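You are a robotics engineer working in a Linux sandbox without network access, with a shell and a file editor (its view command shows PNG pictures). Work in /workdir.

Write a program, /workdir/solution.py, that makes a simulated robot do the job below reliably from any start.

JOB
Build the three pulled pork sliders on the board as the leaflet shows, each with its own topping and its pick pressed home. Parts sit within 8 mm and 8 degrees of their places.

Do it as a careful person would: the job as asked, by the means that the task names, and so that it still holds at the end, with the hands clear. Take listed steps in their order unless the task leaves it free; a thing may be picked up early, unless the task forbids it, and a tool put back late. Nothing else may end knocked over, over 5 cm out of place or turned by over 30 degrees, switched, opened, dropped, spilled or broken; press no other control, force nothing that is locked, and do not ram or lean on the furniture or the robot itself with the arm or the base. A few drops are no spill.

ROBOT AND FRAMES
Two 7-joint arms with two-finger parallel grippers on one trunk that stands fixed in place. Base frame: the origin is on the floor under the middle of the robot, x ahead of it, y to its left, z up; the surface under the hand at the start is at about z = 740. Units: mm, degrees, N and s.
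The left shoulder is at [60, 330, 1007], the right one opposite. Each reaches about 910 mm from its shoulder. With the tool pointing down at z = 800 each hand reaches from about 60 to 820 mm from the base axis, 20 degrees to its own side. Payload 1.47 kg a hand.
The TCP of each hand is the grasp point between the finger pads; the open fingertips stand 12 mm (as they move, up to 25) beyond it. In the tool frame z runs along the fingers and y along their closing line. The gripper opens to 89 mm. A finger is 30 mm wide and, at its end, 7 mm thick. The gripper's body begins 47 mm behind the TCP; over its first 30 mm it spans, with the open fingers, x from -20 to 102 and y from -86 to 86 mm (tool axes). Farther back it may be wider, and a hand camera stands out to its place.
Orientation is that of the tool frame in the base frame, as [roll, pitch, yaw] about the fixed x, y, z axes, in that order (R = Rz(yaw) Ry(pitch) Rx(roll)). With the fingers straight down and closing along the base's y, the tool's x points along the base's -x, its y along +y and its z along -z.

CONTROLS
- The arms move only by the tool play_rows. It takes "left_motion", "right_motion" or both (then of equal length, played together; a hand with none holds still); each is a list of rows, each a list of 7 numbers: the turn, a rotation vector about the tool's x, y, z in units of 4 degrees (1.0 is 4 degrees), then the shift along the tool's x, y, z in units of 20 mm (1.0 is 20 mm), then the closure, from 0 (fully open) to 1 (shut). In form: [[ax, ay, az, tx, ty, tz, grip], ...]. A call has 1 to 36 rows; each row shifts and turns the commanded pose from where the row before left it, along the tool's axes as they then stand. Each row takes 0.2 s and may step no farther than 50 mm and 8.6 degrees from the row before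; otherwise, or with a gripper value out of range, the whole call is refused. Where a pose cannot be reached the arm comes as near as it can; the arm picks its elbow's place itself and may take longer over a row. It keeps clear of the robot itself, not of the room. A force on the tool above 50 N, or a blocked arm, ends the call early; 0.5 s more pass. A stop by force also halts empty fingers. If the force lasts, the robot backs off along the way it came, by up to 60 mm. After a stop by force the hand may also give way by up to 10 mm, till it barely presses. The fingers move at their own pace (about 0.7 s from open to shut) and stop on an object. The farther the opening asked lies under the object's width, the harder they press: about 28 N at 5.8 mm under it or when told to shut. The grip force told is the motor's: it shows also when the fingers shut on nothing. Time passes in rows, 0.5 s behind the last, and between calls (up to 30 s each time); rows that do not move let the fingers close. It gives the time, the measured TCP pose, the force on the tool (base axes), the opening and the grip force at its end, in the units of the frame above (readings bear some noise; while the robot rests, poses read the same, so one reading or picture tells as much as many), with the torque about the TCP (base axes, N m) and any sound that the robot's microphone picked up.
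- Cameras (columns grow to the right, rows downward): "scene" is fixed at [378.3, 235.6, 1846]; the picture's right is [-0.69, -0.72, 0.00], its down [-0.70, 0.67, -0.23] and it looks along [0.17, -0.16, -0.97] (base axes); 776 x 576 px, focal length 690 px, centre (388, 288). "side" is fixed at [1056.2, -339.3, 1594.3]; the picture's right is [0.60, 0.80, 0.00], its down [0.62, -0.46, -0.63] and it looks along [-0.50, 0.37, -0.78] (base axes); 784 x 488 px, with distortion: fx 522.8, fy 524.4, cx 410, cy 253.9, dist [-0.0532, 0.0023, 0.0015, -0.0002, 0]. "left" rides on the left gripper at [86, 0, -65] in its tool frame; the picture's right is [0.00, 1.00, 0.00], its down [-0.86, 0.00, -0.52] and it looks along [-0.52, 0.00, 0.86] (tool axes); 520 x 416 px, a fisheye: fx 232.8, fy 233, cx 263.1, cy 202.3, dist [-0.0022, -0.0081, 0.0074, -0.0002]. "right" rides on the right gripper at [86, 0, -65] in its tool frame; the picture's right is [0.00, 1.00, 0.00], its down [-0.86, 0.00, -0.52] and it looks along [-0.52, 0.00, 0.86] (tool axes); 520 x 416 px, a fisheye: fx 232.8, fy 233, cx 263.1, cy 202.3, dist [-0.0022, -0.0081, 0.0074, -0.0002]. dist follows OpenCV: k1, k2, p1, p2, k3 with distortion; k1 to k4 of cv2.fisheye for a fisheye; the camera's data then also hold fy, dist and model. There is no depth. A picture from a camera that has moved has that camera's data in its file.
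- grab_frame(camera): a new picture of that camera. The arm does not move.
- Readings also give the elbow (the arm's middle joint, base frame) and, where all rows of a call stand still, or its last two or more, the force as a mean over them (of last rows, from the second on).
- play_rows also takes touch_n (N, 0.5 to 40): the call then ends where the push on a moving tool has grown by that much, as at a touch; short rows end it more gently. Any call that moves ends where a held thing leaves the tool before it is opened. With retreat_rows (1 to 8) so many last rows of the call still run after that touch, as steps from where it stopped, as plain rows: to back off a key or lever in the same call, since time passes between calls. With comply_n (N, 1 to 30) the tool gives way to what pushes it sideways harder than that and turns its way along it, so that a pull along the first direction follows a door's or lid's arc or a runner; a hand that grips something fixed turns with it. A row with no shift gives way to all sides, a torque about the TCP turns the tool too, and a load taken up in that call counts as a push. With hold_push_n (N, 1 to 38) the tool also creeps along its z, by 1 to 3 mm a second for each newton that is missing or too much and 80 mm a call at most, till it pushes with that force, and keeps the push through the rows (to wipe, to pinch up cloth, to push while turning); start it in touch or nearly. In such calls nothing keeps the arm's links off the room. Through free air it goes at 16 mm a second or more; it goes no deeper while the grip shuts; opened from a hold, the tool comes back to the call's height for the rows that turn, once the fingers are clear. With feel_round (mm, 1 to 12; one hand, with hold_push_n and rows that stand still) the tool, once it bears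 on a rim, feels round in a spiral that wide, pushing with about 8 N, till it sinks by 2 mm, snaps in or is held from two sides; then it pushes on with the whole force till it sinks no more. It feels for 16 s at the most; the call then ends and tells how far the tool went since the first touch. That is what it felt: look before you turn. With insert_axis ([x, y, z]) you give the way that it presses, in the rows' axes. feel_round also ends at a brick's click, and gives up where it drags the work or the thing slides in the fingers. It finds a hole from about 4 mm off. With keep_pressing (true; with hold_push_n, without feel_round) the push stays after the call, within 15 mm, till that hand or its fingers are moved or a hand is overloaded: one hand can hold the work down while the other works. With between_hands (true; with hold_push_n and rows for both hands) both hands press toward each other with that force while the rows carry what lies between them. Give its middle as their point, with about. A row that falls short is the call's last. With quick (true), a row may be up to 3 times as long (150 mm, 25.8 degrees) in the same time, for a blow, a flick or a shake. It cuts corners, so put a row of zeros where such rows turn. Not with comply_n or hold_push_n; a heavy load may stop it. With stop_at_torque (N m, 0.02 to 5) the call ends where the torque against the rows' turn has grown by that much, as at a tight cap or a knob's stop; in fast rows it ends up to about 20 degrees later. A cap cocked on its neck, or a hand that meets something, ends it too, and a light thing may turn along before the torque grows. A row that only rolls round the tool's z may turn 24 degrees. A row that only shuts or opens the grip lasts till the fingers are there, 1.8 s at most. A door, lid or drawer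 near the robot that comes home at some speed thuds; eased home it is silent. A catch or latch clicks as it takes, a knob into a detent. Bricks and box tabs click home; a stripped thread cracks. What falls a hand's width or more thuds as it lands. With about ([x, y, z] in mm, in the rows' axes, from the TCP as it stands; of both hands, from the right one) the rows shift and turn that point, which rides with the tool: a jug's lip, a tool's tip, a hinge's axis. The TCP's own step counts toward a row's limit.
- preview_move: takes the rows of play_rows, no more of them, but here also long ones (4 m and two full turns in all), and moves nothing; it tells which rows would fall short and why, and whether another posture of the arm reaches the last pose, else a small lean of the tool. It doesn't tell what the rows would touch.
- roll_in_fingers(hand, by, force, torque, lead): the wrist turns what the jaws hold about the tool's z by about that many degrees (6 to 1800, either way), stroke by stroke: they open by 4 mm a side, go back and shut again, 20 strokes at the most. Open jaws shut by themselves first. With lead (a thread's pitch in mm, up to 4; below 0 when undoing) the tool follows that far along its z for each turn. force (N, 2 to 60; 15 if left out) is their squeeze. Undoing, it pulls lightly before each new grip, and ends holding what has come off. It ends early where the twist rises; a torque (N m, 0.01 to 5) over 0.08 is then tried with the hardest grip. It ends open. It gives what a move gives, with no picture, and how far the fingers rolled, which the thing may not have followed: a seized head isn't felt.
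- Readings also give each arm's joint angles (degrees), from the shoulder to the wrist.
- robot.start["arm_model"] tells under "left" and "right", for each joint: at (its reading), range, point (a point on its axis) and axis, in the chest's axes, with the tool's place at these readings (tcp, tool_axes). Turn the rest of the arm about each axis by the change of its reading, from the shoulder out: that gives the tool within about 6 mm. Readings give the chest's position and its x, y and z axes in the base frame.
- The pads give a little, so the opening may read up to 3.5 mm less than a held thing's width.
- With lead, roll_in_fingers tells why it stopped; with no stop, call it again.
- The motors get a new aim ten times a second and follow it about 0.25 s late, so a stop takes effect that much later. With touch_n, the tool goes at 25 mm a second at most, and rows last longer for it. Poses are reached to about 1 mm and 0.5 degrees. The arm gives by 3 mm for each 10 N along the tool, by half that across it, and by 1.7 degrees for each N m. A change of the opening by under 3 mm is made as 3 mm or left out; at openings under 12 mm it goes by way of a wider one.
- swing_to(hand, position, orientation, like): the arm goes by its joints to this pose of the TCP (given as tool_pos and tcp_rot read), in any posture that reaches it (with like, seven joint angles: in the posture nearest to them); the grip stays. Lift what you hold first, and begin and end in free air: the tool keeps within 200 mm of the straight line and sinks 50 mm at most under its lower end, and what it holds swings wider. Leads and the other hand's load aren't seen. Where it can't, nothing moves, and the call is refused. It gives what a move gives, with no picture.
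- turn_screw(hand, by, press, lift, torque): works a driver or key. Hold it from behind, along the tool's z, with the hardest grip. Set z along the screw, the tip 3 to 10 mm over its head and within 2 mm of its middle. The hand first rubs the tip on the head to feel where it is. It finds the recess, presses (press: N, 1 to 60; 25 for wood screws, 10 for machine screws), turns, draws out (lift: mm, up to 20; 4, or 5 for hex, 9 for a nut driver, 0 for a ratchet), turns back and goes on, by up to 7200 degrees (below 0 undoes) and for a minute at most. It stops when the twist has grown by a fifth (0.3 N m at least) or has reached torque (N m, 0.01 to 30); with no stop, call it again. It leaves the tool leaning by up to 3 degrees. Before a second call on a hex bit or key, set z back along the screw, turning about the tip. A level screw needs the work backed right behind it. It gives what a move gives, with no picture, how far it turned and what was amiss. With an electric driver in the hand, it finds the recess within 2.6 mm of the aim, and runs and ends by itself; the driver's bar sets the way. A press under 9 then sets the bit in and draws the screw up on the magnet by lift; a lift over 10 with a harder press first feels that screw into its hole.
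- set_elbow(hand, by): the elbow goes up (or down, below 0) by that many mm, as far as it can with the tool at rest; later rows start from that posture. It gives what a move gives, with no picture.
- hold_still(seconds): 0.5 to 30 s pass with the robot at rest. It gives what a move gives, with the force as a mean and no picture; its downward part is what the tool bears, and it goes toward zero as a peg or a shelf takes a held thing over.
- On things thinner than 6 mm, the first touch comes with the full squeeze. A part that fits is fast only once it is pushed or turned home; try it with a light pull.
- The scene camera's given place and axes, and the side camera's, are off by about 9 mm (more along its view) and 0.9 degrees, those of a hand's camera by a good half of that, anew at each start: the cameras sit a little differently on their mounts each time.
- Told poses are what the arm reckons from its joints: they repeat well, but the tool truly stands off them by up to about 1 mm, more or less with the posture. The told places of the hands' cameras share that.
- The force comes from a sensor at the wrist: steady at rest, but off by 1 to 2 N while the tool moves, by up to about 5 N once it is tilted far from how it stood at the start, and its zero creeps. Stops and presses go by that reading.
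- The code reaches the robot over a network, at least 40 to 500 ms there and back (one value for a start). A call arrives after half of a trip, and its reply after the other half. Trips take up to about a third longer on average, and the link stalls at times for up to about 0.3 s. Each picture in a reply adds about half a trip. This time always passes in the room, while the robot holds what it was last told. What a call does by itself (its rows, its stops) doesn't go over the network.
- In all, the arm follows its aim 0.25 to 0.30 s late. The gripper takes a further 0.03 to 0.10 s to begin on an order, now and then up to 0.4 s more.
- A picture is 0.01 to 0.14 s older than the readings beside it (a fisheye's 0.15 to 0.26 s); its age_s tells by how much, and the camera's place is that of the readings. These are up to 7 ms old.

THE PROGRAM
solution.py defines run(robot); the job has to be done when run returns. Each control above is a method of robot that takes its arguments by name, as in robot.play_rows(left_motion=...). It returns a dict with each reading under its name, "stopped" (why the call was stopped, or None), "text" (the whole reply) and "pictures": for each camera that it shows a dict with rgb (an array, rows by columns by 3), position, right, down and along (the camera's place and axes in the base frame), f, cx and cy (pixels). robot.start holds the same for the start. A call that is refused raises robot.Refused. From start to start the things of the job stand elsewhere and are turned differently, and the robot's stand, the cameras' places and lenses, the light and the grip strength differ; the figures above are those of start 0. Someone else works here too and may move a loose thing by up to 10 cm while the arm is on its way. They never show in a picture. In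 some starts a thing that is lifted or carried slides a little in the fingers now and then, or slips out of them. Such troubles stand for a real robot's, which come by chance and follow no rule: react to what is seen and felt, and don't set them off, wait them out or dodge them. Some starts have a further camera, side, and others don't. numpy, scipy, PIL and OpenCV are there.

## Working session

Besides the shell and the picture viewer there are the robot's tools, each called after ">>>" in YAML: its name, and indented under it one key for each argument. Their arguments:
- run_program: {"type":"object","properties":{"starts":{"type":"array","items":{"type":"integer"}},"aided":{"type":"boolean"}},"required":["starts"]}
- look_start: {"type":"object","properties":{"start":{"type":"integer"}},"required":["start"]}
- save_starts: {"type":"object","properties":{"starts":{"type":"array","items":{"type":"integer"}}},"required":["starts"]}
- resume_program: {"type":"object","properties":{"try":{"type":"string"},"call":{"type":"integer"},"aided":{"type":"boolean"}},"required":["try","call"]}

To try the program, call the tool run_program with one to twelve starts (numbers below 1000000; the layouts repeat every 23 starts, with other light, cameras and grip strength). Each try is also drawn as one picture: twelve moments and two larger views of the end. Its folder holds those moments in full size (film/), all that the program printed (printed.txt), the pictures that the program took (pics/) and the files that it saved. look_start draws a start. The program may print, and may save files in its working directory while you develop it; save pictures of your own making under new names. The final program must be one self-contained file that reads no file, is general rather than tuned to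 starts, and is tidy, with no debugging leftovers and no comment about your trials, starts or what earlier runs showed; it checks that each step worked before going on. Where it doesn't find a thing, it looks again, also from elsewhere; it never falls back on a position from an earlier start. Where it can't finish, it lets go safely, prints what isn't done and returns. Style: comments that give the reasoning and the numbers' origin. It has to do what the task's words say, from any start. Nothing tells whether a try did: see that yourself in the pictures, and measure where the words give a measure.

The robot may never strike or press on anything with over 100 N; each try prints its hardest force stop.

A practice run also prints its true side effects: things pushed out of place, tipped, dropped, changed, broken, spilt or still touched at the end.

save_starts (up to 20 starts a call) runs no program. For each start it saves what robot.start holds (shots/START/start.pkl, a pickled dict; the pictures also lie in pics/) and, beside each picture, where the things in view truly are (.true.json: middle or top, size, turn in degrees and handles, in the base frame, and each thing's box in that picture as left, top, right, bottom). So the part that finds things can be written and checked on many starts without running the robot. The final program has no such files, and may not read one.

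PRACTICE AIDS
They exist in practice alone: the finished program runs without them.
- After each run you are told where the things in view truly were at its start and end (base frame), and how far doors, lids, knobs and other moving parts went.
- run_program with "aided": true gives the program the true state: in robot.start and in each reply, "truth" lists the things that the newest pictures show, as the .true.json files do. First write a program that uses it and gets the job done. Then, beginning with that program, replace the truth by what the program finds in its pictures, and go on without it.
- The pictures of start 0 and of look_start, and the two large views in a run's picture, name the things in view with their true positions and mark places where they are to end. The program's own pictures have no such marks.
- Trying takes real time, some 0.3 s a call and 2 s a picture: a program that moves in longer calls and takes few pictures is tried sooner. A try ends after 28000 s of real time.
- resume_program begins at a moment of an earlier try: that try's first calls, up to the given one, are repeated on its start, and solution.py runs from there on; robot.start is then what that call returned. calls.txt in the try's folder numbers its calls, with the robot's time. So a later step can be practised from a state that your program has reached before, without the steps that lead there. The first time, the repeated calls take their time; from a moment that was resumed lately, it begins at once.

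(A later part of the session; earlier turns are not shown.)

```bash
cd /workdir && wc -l w/p1.py w/p2.py w/p3.py && cat mk.sh && cat w/p1.py
```

```text
  382 w/p1.py
  171 w/p2.py
  531 w/p3.py
 1084 total
#!/bin/bash
# ./mk.sh -> development build with harness;  ./mk.sh final -> clean file
cd /workdir; cat w/p1.py w/p2.py w/p3.py > w/sol.py
if [ "$1" = final ]; then grep -v '# DBG$' w/sol.py > solution.py; else cat w/sol.py w/harness.py > solution.py; fi
python3 -m py_compile solution.py && python3 -m pyflakes solution.py 2>/dev/null
true
"""Builds three pulled pork sliders on the board, layer by layer as the leaflet shows."""

from collections import namedtuple
from itertools import chain

import cv2
import numpy as np
from scipy.ndimage import maximum_filter1d
from scipy.optimize import least_squares
from scipy.spatial.transform import Rotation

UP = np.array([0.0, 0.0, 1.0])
TABLE_Z, TRAY_Z, BOARD_Z, HOLDER_Z = 740.0, 744.0, 758.0, 768.0
WORK_AREA = (280, 880, -640, 700)
BOARD_HALF = np.array([145.0, 58.0])
RING_RADIUS, RING_PITCH = 33.3, 88.0
WOOD = (0.44, 0.56)

Part = namedtuple("Part", "name radius height squeeze hue back grain outline")
BOTTOM = Part("bun bottom", 29, 16, 46.5, (0.37, 0.55), (0.60, 0.94), 0.0, ((27.0, 2), (27.6, 16)))
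PORK = Part("pulled pork", 27, 18, 50.4, (0.51, 0.42), (0.50, 0.38), 0.12, ((26.7, 0), (26.7, 16)))
COLESLAW = Part("coleslaw", 25, 10, 45.2, (0.23, 0.43), (0.23, 0.45), 0.044, ((24.3, 0), (24.3, 10)))
PICKLE = Part("pickle", 24, 10, 37.0, (0.21, 0.86), (-0.02, 1.30), 0.038, ((22.5, 0), (22.5, 10)))
ONION = Part("onion", 25, 10, 45.6, (0.36, 0.08), (1.10, -0.50), 0.076, ((24.3, 0), (24.3, 10)))
TOP = Part("bun top", 29, 27, 46.5, (0.58, 0.86), (0.58, 0.92), 0.044, ((28.3, 2), (28.3, 8), (26, 15), (19, 22), (8, 26.5)))
HEAD = ((4.8, 46), (5.9, 49), (5.9, 56), (4.3, 60))
YELLOW = Part("yellow pick", 7, 60, 0, (0.39, 1.42), None, 0, HEAD)
GREEN = Part("green pick", 7, 60, 0, (-0.36, 0.73), None, 0, HEAD)
PURPLE = Part("purple pick", 7, 60, 0, (0.60, -0.48), None, 0, HEAD)
LAYERS = [(BOTTOM,) * 3, (PORK,) * 3, (COLESLAW, PICKLE, ONION), (TOP,) * 3]
PICKS = (YELLOW, GREEN, PURPLE)
PARTS = (BOTTOM, PORK, COLESLAW, PICKLE, ONION, TOP) + PICKS
PICK_REST_Z = 747.0
PICK_DEPTH = 21.0
LEVELS = (TRAY_Z, 764.0, 785.0, 805.0)
ALLOWED = 4.5

TILT = 30.0
TRAVEL_Z = 915.0
CAMERA_IN_TOOL = np.array([86.0, 0.0, -65.0])
FULL_GAP = 89.0
STILL = [0] * 6


class Trouble(Exception):
    """A step went wrong in a way that a fresh attempt may mend."""


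def unit(degrees):
    angle = np.radians(degrees)
    return np.stack([np.cos(angle), np.sin(angle), np.zeros_like(angle)], -1)


def apart(a, b):
    return np.linalg.norm(np.asarray(a)[..., :2] - np.asarray(b)[..., :2], axis=-1)


def at_height(point, z):
    return np.array([point[0], point[1], z])


# ---------------------------------------------------------------- seeing

class View:
    def __init__(self, picture, mount=np.zeros(6)):
        self.picture = picture
        self.set_mount(mount)
        rgb = cv2.GaussianBlur(picture["rgb"].astype(np.float32), (0, 0), 0.6)
        red, green, blue = np.log(rgb + 6).transpose(2, 0, 1)
        colour = np.dstack([(red + green + blue) / 3, red - green, green - blue])
        lit = colour[::4, ::4][rgb[::4, ::4].mean(2) > 24]
        warmth = lit[:, 1] + lit[:, 2]
        table = np.median(lit[warmth <= np.percentile(warmth, 12)], 0)
        for _ in range(4):
            table = np.median(lit[np.linalg.norm(lit[:, 1:] - table[1:], axis=1) < 0.08], 0)
        self.colour = colour - table

    def set_mount(self, mount):
        told = np.array([self.picture[key] for key in ("right", "down", "along")], float)
        self.position = np.array(self.picture["position"], float) + mount[:3] @ told
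        self.axes = Rotation.from_rotvec(mount[3:], degrees=True).as_matrix() @ told

    def project(self, points):
        lens = self.picture
        x, y, z = np.moveaxis((points - self.position) @ self.axes.T, -1, 0)
        if lens.get("model") == "fisheye":
            off_axis = np.hypot(x, y) + 1e-9
            angle = np.arctan2(off_axis, z)
            scale = angle * np.polyval([*lens["dist"][3::-1], 1], angle ** 2) / off_axis
        else:
            scale = 1 / np.maximum(z, 1e-3)
        return np.stack([lens["cx"] + lens["f"] * x * scale,
                         lens["cy"] + lens.get("fy", lens["f"]) * y * scale], -1)

    def sample(self, points):
        pixels = self.project(points).astype(np.float32)
        colour = cv2.remap(self.colour, pixels.reshape(-1, pixels.shape[-2], 2), None,
                           cv2.INTER_LINEAR, borderValue=(np.nan,) * 3)
        return colour.reshape(*pixels.shape[:-1], 3)

    def across(self, points, normals, offsets):
        lines = points[:, None] + offsets[:, None] * normals[:, None]
        side = np.cross(normals, UP)[:, None]
        return np.mean([self.sample(lines + k * side) for k in (-1.2, -0.4, 0.4, 1.2)], 0)

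    def onto(self, points, z):
        ray = points - self.position
        return self.position + ray * ((z - self.position[2]) / ray[..., 2])[..., None]


def likeness(colour, hue, spread=(0.08, 0.13)):
    return np.nan_to_num(np.exp(-0.5 * (((colour[..., -2:] - hue) / spread) ** 2).sum(-1)))


def grid(area, z, step):
    x, y = np.meshgrid(np.arange(area[0], area[1], step), np.arange(area[2], area[3], step), indexing="ij")
    return np.dstack([x, y, np.full(x.shape, z)])


def square(centre, half):
    return (centre[0] - half, centre[0] + half + 0.01, centre[1] - half, centre[1] + half + 0.01)


def peak(score, offsets):
    score = np.nan_to_num(score, nan=-9)
    i = score[:, 1:-1].argmax(1) + 1
    before, top, after = (score[np.arange(len(i)), i + k] for k in (-1, 0, 1))
    real = (top >= np.maximum(before, after)) & (np.minimum(before, after) > -9)
    shift = 0.5 * (before - after) / np.minimum(before - 2 * top + after, -1e-9)
    return offsets[i] + np.clip(shift, -1, 1) * (offsets[1] - offsets[0]), np.where(real, top, 0)


def ring_centres(board):
    return at_height(board, BOARD_Z) + np.outer([-1, 0, 1], unit(board[2])) * RING_PITCH


def spot_board(view):
    points = grid(WORK_AREA, BOARD_Z, 5)
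    wood = likeness(view.sample(points), WOOD, (0.12, 0.2)).astype(np.float32)
    offsets = grid(square((0, 0), 170), 0, 5)
    best, board = 0.35, None
    for yaw in range(0, 180, 4):
        beyond = (np.abs(offsets @ unit(np.array([yaw, yaw + 90])).T) - BOARD_HALF).max(-1)
        inner, outer = beyond < 0, (beyond > 0) & (beyond < 20)
        kernel = (inner / inner.sum() - outer / outer.sum()).astype(np.float32)
        score = cv2.filter2D(wood, -1, kernel, borderType=cv2.BORDER_CONSTANT)
        if score.max() > best:
            best = score.max()
            board = np.array([*points[np.unravel_index(score.argmax(), score.shape)][:2], yaw], float)
    return board


def fit_board(view, known):
    board, scale = known, 1.0
    for reach in (20, 8, 4):
        points, normals = [], []
        for turn, (out, length) in zip(range(0, 360, 90), [BOARD_HALF, BOARD_HALF[::-1]] * 2):
            normal, along = unit(board[2] + turn), unit(board[2] + turn + 90)
            edge = at_height(board, BOARD_Z) + scale * out * normal
            if (view.position - edge) @ normal > 0:
                edge[2] = TABLE_Z
            points += [edge + s * along for s in np.linspace(16 - length, length - 16, 24)]
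            normals += [normal] * 24
        points, normals = np.array(points), np.array(normals)
        offsets = np.arange(-reach - 3, reach + 3.1, 0.5)
        colour = view.across(points, normals, offsets)
        warmth = colour[..., 1] + colour[..., 2]
        at, drop = peak(warmth[:, 3:-9] - warmth[:, 9:-3], offsets[6:-6])
        index = np.rint((at - offsets[0]) / 0.5).astype(int)
        inside, outside = (colour[np.arange(len(at)), index + k] for k in (-6, 6))
        keep = (drop > 0.3) & (likeness(outside, (0, 0), (0.15, 0.2)) > 0.4) & (likeness(inside, WOOD, (0.15, 0.2)) > 0.4)
        arms = points - at_height(board, 0)
        design = np.c_[normals[:, :2], np.radians(np.cross(arms, normals)[:, 2]), (arms * normals).sum(1) / 100]
        fit = least_squares(lambda d: np.r_[(design @ d - at)[keep], d * [0.02, 0.02, 0.02, 0.2]],
                            np.zeros(4), loss="soft_l1" if reach > 8 else "cauchy", f_scale=reach / 6)
        board, scale = board + fit.x[:3], scale + fit.x[3] / 100
    ends, sides = (keep & (np.abs(design @ fit.x - at) < 1.5)).reshape(2, 2, 24).sum((0, 2))
    if min(ends, sides) >= 12 and abs(scale - 1) < 0.1:
        return board
    unmoved = sides >= 16 and apart(ring_centres(board), ring_centres(known)).max() < 4
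    return known if unmoved else None


def calibrate(views, boards):
    normals = np.tile(unit(np.arange(0, 360, 7.5)), (3, 1))
    ring = np.repeat(np.arange(3), len(normals) // 3)
    prior = np.array([0.4, 0.4, 0.4, 4, 4, 4])
    solution = np.r_[np.zeros(6), boards[-1]]
    for reach in (12, 5):
        offsets = np.arange(-reach, reach + 0.1, 0.5)
        sightings = []
        for view, board in zip(views, boards):
            points = ring_centres(board)[ring] + RING_RADIUS * normals
            light = view.across(points, normals, offsets)[..., 0]
            at, depth = peak(np.minimum(light[:, :-8], light[:, 8:]) - light[:, 4:-4], offsets[4:-4])
            rays = (points + at[:, None] * normals - view.position) @ view.axes.T
            on_wood = (depth > 0.05) & (likeness(view.sample(points - 6 * normals), WOOD, (0.15, 0.2)) > 0.4)
            sightings.append((view, rays[on_wood], ring[on_wood]))

        def misses(unknown):
            out = []
            for view, rays, which in sightings:
                view.set_mount(unknown[:6])
                points = view.onto(view.position + rays @ view.axes, BOARD_Z)
                out.append(apart(points, ring_centres(unknown[6:])[which]) - RING_RADIUS)
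            return np.concatenate(out)

        solution = least_squares(lambda u: np.r_[misses(u), u[:6] * prior], solution, loss="soft_l1").x
        miss = np.abs(misses(solution))
        boards = [solution[6:]] * len(views)
    if len(miss) < 60 * len(views) or np.median(miss) > 0.7:
        raise Trouble("the board's rings do not agree between the pictures")
    print("  calibrated", len(miss), np.percentile(miss, [50, 90]).round(2).tolist(), solution.round(2).tolist())  # DBG
    return solution[:6], solution[6:]


Fix = namedtuple("Fix", "foot swell support")
SPOKES = unit(np.arange(0, 360, 7.5))


def outline(view, part, foot):
    z = foot[2] + part.outline[-1][1]
    circles = np.array([view.onto(foot + height * UP + radius * SPOKES, z) for radius, height in part.outline])
    return circles[(circles * SPOKES).sum(-1).argmax(0), np.arange(len(SPOKES))]


def eye_level(part):
    widest = max(radius for radius, _ in part.outline)
    return max(height for radius, height in part.outline if radius == widest)


def measure(view, part, foot, reach):
    foot = np.array(foot, float)
    band = int(min(5, round(part.radius / 2)))
    kernel = np.r_[-np.linspace(0.4, 1.6, band), 0, np.linspace(1.6, 0.4, band)] / band
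    design = np.c_[SPOKES[:, :2], np.ones(len(SPOKES))]
    for reach, core_size in ((reach, 0.55), (2, 0.8), (1, 0.85)):
        points = outline(view, part, foot)
        middle = points.mean(0)
        core = view.sample(middle + np.linspace(0.25, core_size, 10)[:, None, None] * (points - middle)).reshape(-1, 3)
        core = core[likeness(core, part.hue, (0.3, 0.45)) > 0.5]
        if len(core) < 200:
            return None
        weight = np.linalg.inv(np.cov(core.T) + np.diag([0.15, 0.025, 0.035]) ** 2)
        limit = np.ceil(1.5 * reach) + 3 + band / 2
        offsets = np.arange(-limit, limit + 0.1, 0.5)
        change = view.across(points, SPOKES, offsets) - core.mean(0)
        windows = np.lib.stride_tricks.sliding_window_view(change, 2 * band + 1, axis=1)
        outside = windows[..., band + 2:].mean(-1)
        direction = outside @ weight
        contrast = (direction * outside).sum(-1)
        share = np.einsum("ijk,ijkl->ijl", direction, windows) / (contrast[..., None] + 1e-9)
        edge = np.nan_to_num(np.clip(share, 0, 1) @ kernel * contrast / (contrast + 5))
        offsets = offsets[band:-band]
        span = np.arange(-reach, reach + 0.1)
        trials = np.stack(np.meshgrid(span, span, np.arange(-2, 2.1) * part.radius / 25), -1).reshape(-1, 3)
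        index = np.rint((trials @ design.T - offsets[0]) / 0.5).astype(int)
        best = trials[edge[np.arange(len(SPOKES)), index].sum(1).argmax()]
        at, strength = peak(np.where(np.abs(offsets - (design @ best)[:, None]) <= 2.6, edge, np.nan), offsets)
        keep = strength > 0.2
        fit = least_squares(lambda d: np.r_[(design @ d - at)[keep], 0.2 * (d - best)], best, loss="cauchy", f_scale=0.7)
        foot[:2] += (view.onto(middle + [*fit.x[:2], 0], foot[2] + eye_level(part))
                     - view.onto(middle, foot[2] + eye_level(part)))[:2]
    support = (keep & (np.abs(design @ fit.x - at) < 1.5)).mean()
    if support < 0.35 or name_colour(np.median(core, 0)) is not part:
        return None
    return Fix(foot, fit.x[2], support)


def hue_spread(part):
    return 0.05 + 0.05 * np.abs(part.hue) * [1, 2] * (2 if part in PICKS else 1)


def name_colour(colour):
    scores = [likeness(colour, part.hue, hue_spread(part)) for part in PARTS]
    return PARTS[int(np.argmax(scores))] if max(scores) > 0.1 else None


def spot(view, part, area, base):
    step = 2 if part.radius > 10 else 1.5
    radius = max(r for r, _ in part.outline)
    points = grid(area, base + eye_level(part), step)
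    colour = np.nan_to_num(view.sample(points))
    size = int(radius * 1.1 / step) | 1
    score = likeness(cv2.blur(colour, (size, size)), part.hue, hue_spread(part))
    if score.max() < 0.3:
        return []
    colour = cv2.GaussianBlur(colour, (0, 0), 0.8) * np.float32([0.5, 2, 1.5])
    rim = 0
    for spoke in SPOKES[::3]:
        inner, outer = (np.roll(colour, -np.rint(spoke[:2] * r / step).astype(int), (0, 1)) for r in (radius - 3, radius + 3))
        rim = rim + np.minimum(np.linalg.norm(inner - outer, axis=2) / 0.25, 1) / len(SPOKES[::3])
    score = (np.sqrt(score) * rim ** 2).astype(np.float32)
    tops = (score > 0.35) & (score == cv2.dilate(score, np.ones((size | 7, size | 7), np.uint8)))
    found = []
    for point in points[tops][np.argsort(-score[tops])][:8]:
        fix = measure(view, part, at_height(point, base), max(3, part.radius // 5))
        if fix and fix.support > 0.5 and all(apart(fix.foot, other) > part.radius for other in found):
            found.append(fix.foot)
    return found


def triangulate(part, sightings):
    rays = [(view.position, view.onto(foot + eye_level(part) * UP, view.position[2] - 1) - view.position)
            for view, foot in sightings]
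    design = np.vstack([np.c_[np.eye(2), ray[:2]] for _, ray in rays])
    target = np.concatenate([origin[:2] + ray[:2] * origin[2] for origin, ray in rays])
    point = np.linalg.lstsq(design, target, rcond=None)[0]
    return point - eye_level(part) * UP, np.abs(design @ point - target).max()


def centre_height(part, lean):
    return part.radius * np.abs(np.sin(np.radians(lean))) + part.height / 2 * np.abs(np.cos(np.radians(lean)))


def normalised(vectors):
    return vectors / (np.linalg.norm(vectors, axis=-1, keepdims=True) + 1e-9)


def either_side(colour, part, slack=1.0):
    return np.maximum(*(likeness(colour, hue, slack * (0.07 + 0.1 * np.abs(hue)) * [1, 1.5]) for hue in (part.hue, part.back)))


def rim_score(view, part, poses):
    centres, axes = poses[:, None, :3], poses[:, None, 3:]
    sight = normalised(centres - view.position)
    first = normalised(np.cross(axes, sight))
    spokes = SPOKES[1::2, :1] * first + SPOKES[1::2, 1:2] * np.cross(axes, first)
    face = -np.sign((spokes * sight).sum(-1, keepdims=True) * (axes * sight).sum(-1, keepdims=True))
    arms = part.outline[0][0] * spokes + face * min(part.height, 18) / 2 * axes
    outward = normalised(arms - (arms * sight).sum(-1, keepdims=True) * sight)
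    core, inner, outer = (view.sample(centres + arm) for arm in (0.55 * arms, arms - 2 * outward, arms + 2 * outward))
    edge = np.nan_to_num(np.linalg.norm((inner - outer) * [0.5, 2, 1.5], axis=-1))
    return (edge / (edge + 0.2) * either_side(inner, part, 1.5)).mean(1) * np.sqrt(either_side(core, part).mean(1))


def fit_tumbled(views, part, centre):
    random = np.random.default_rng(0)
    poses = np.r_[centre, UP][None]
    for spread in np.geomspace(1, 0.04, 12):
        trials = random.choice(poses, 1200) + spread * random.normal(size=(1200, 6)) * np.repeat([12, 0.7], 3)
        trials[:, 3:] = normalised(trials[:, 3:] * np.sign(trials[:, 5:]))
        trials[:, 2] = np.maximum(trials[:, 2], TABLE_Z - 2 + centre_height(part, np.degrees(np.arccos(trials[:, 5]))))
        trials = np.vstack([poses, trials])
        score = np.mean([rim_score(view, part, trials) for view in views], 0)
        poses = trials[np.argsort(-score)[:30]]
    return poses[0, :3], poses[0, 3:], score.max()


def spot_tumbled(view, part, area, taken):
    points = grid(area, BOARD_Z + 4, 3)
    score = cv2.GaussianBlur(either_side(cv2.blur(np.nan_to_num(view.sample(points)), (3, 3)), part), (0, 0), 3)
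    for centre in taken:
        score[apart(view.onto(points, centre[2]), centre) < part.radius] = 0
    tops = (score > 0.3) & (score == cv2.dilate(score, np.ones((15, 15), np.uint8)))
    fits = [fit_tumbled([view], part, point) for point in points[tops][np.argsort(-score[tops])][:8]]
    fits = [fit for fit in fits if all(apart(view.onto(fit[0], centre[2]), centre) > 15 for centre in taken)]
    return max(fits, key=lambda fit: fit[2], default=None)


def face_up(view, part, foot):
    points = grid(square(foot, 30), foot[2] + part.height, 0.5)
    colour, core = np.nan_to_num(view.sample(points)), apart(points, foot) < 0.7 * part.radius
    if apart(part.hue, part.back) > 0.3:
        hue = colour[core].mean(0)[1:]
        return apart(hue, part.hue) < apart(hue, part.back)
    grain = cv2.GaussianBlur(colour[..., 0], (0, 0), 1.2) - cv2.GaussianBlur(colour[..., 0], (0, 0), 4)
    print("  grain %.3f" % grain[core].std())  # DBG
    return grain[core].std() > 0.55 * part.grain


def find_hole(view, foot):
    points = grid(square(foot, 12), foot[2] + TOP.height, 0.25)
    light = np.nan_to_num(view.sample(points)[..., 0])
    dark = cv2.GaussianBlur(light, (0, 0), 16) - cv2.GaussianBlur(light, (0, 0), 4)
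    darkest = points[np.unravel_index(dark.argmax(), dark.shape)]
    if dark.max() < 0.12 or apart(darkest, foot) > 7:
        return None
    weight = np.maximum(dark - dark.max() / 2, 0) * (apart(points, darkest) < 4)
    return np.average(points.reshape(-1, 3), 0, weight.ravel())
```

```bash
cd /workdir && cat w/p2.py
```

```text
# ---------------------------------------------------------------- moving

def tool_axes(heading, tilt=TILT):
    ahead, lean = unit(heading), np.radians(tilt)
    x = np.cos(lean) * ahead + np.sin(lean) * UP
    z = np.sin(lean) * ahead - np.cos(lean) * UP
    return np.column_stack([x, np.cross(z, x), z])


def fingertip(gap):
    return np.interp(gap, [0, 18, 49, 58, 71, 89], [25, 25.5, 23.3, 21.9, 18.7, 12.7])


def underside(gap):
    tip = fingertip(gap)
    finger = [(0, tip), (7, tip), (13, tip - 18), (22, -18), (42, -40)]
    points = [(x, side * (gap / 2 + out), z) for x in (-15, 0, 15) for side in (-1, 1) for out, z in finger]
    points += [(-20, y, -47) for y in np.linspace(-86, 86, 15)]
    points += [(-58, y, z) for y in (-22, -7, 7, 22) for z in (-80, -95, -110, -130)]
    return np.array(points)


def clear_height(position, shape, things):
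    near = apart((position + shape)[:, None], things) < things[:, 2] + 20
    return (things[:, 3] + 9 - shape[:, None, 2])[near].max(initial=0)


class Hand:
    def __init__(self, robot, side):
        self.robot, self.side = robot, side
        self.outward = 1 if side == "left" else -1
        self.shoulder = np.array([60.0, 330.0 * self.outward, 0.0])
        self.mount = None
        self.asked_gap = FULL_GAP
        self.parked = False
        self.load = None
        self.heard = ""
        self.read(robot.start)

    def read(self, reply):
        self.position = np.array(reply[self.side + "_tool_pos"], float)
        self.axes = Rotation.from_euler("xyz", reply[self.side + "_tcp_rot"], degrees=True).as_matrix()
        self.heading = np.degrees(np.arctan2(self.axes[0, 1], -self.axes[1, 1]))
        self.tilt = np.degrees(np.arctan2(self.axes[:, 2] @ unit(self.heading), -self.axes[2, 2]))
        self.joints = np.array(reply[self.side + "_joint angles"], float)
        self.force = np.array(reply[self.side + "_wrist_force"], float)
        self.gap = reply[self.side + "_finger_gap"]
        self.grip_force = reply[self.side + "_finger_force"]
        self.stopped = reply["stopped"] or ""
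        self.heard += str(reply.get("heard") or "")

    def azimuth(self, point):
        return np.degrees(np.arctan2(*(point - self.shoulder)[1::-1]))

    def strain(self, points, limit=770):
        reach = apart(points, self.shoulder)
        return max(np.max(reach) - limit, 380 - np.min(reach), 0)

    def holds(self):
        return self.grip_force > 0.5 and self.gap > 5

    def play(self, steps, **options):
        rows = [[*map(float, step), 1 - self.asked_gap / FULL_GAP] for step in steps]
        self.parked = False
        for first in range(0, len(rows), 36):
            self.read(self.robot.play_rows(**{self.side + "_motion": rows[first:first + 36]}, **options))
            if self.stopped:
                break

    def route(self, target, heading, tilt=TILT, step=40):
        start, end = ([apart(p, self.shoulder), self.azimuth(p), p[2], h, t]
                      for p, h, t in ((self.position, self.heading, self.tilt), (target, heading, tilt)))
        change = np.subtract(end, start)
        length = np.linalg.norm([change[0], np.radians(change[1]) * max(start[0], end[0]), change[2]])
        count = int(np.ceil(max(length / step, np.hypot(*change[3:]) / 7.5, 1)))
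        return [(self.shoulder + reach * unit(azimuth) + z * UP, tool_axes(h, t))
                for reach, azimuth, z, h, t in np.linspace(start, end, count + 1)[1:]]

    def steps(self, poses):
        position, axes = self.position, self.axes
        for next_position, next_axes in poses:
            turn = Rotation.from_matrix(axes.T @ next_axes).as_rotvec(degrees=True)
            shift = next_position - position
            count = int(max(np.linalg.norm(shift) / 45, np.linalg.norm(turn) / 8)) + 1
            for _ in range(count):
                yield [*turn / count / 4, *axes.T @ shift / count / 20]
                axes = axes @ Rotation.from_rotvec(turn / count, degrees=True).as_matrix()
            position = next_position
        yield STILL

    def follow(self, poses, **options):
        for _ in range(4):
            self.play(self.steps(poses), **options)
            if "left the tool" not in self.stopped or not self.holds():
                break
            poses = poses[np.argmin([np.linalg.norm(position - self.position) for position, _ in poses]):]
        position, axes = poses[-1]
        turn = Rotation.from_matrix(axes.T @ self.axes).magnitude()
        if not self.stopped and (np.linalg.norm(self.position - position) > 3 or turn > np.radians(3)): print("  short", self.position - position, np.degrees(turn).round(1), self.joints)  # DBG
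        return not self.stopped and np.linalg.norm(self.position - position) < 3 and turn < np.radians(3)

    def move(self, target, heading=None, tilt=None, step=40, **options):
        heading = self.heading if heading is None else heading
        tilt = self.tilt if tilt is None else tilt
        return self.follow(self.route(target, heading, tilt, step), **options)

    def rise(self, z):
        for tilt in (self.tilt, TILT, TILT):
            if self.position[2] > z - 3 or self.move(at_height(self.position, z), tilt=tilt):
                return
        if self.position[2] < z - 15 and not self.swing(at_height(self.position, z), self.heading):
            raise Trouble("the %s hand cannot rise" % self.side)

    def posture(self, position, axes):
        model = self.robot.start["arm_model"][self.side]
        chest = np.array(self.robot.start["chest position"])

        def miss(joints):
            turn, shift = np.eye(3), chest
            for point, axis, angle in zip(np.array(model["point"]), np.array(model["axis"]), joints - model["at"]):
                joint = Rotation.from_rotvec(axis * angle, degrees=True).as_matrix()
                turn, shift = turn @ joint, shift + turn @ (point - joint @ point)
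            twist = Rotation.from_matrix(turn @ np.transpose(model["tool_axes"]) @ axes.T).as_rotvec()
            return np.r_[turn @ model["tcp"] + shift - position, 300 * twist, 0.05 * joints[2]]

        return least_squares(miss, [0, 30, 0, 100, 0, 20, 0], bounds=np.transpose(model["range"])).x

    def swing(self, position, heading, tilt=TILT):
        axes = tool_axes(heading, tilt)
        self.parked = False
        try:
            self.read(self.robot.swing_to(
                hand=self.side, position=position.tolist(), like=self.posture(position, axes).tolist(),
                orientation=Rotation.from_matrix(axes).as_euler("xyz", degrees=True).tolist()))
        except self.robot.Refused:
            return False
        return np.linalg.norm(self.position - position) < 3

    def travel(self, target, heading, tilt=TILT):
        self.rise(TRAVEL_Z)
        twisted = np.abs(self.joints[[2, 4]]).max() > 70
        if not twisted and self.move(target, heading, tilt):
            return
        self.rise(980)
        if not (self.swing(at_height(target, max(target[2], 980)), heading, tilt) and self.move(target)):
            raise Trouble("the %s hand does not get to %s" % (self.side, target.round()))

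    def park(self):
        if not self.parked:
            heading = 25 * self.outward
            self.travel(self.shoulder + 480 * unit(heading) + 980 * UP, heading)
            self.parked = True

    def set_gap(self, gap):
        self.asked_gap = gap
        for _ in range(3):
            self.play([STILL] * 2)
            if not self.stopped:
                break

    def look(self):
        picture = self.robot.grab_frame(camera=self.side)["pictures"][self.side]
        return View(picture, np.zeros(6) if self.mount is None else self.mount)

    def look_down(self, point, z=TRAVEL_Z, short=0):
        heading = self.azimuth(point)
        target = point - tool_axes(heading) @ CAMERA_IN_TOOL - short * unit(heading)
        self.travel(at_height(target, z), heading)
        return self.look()
```

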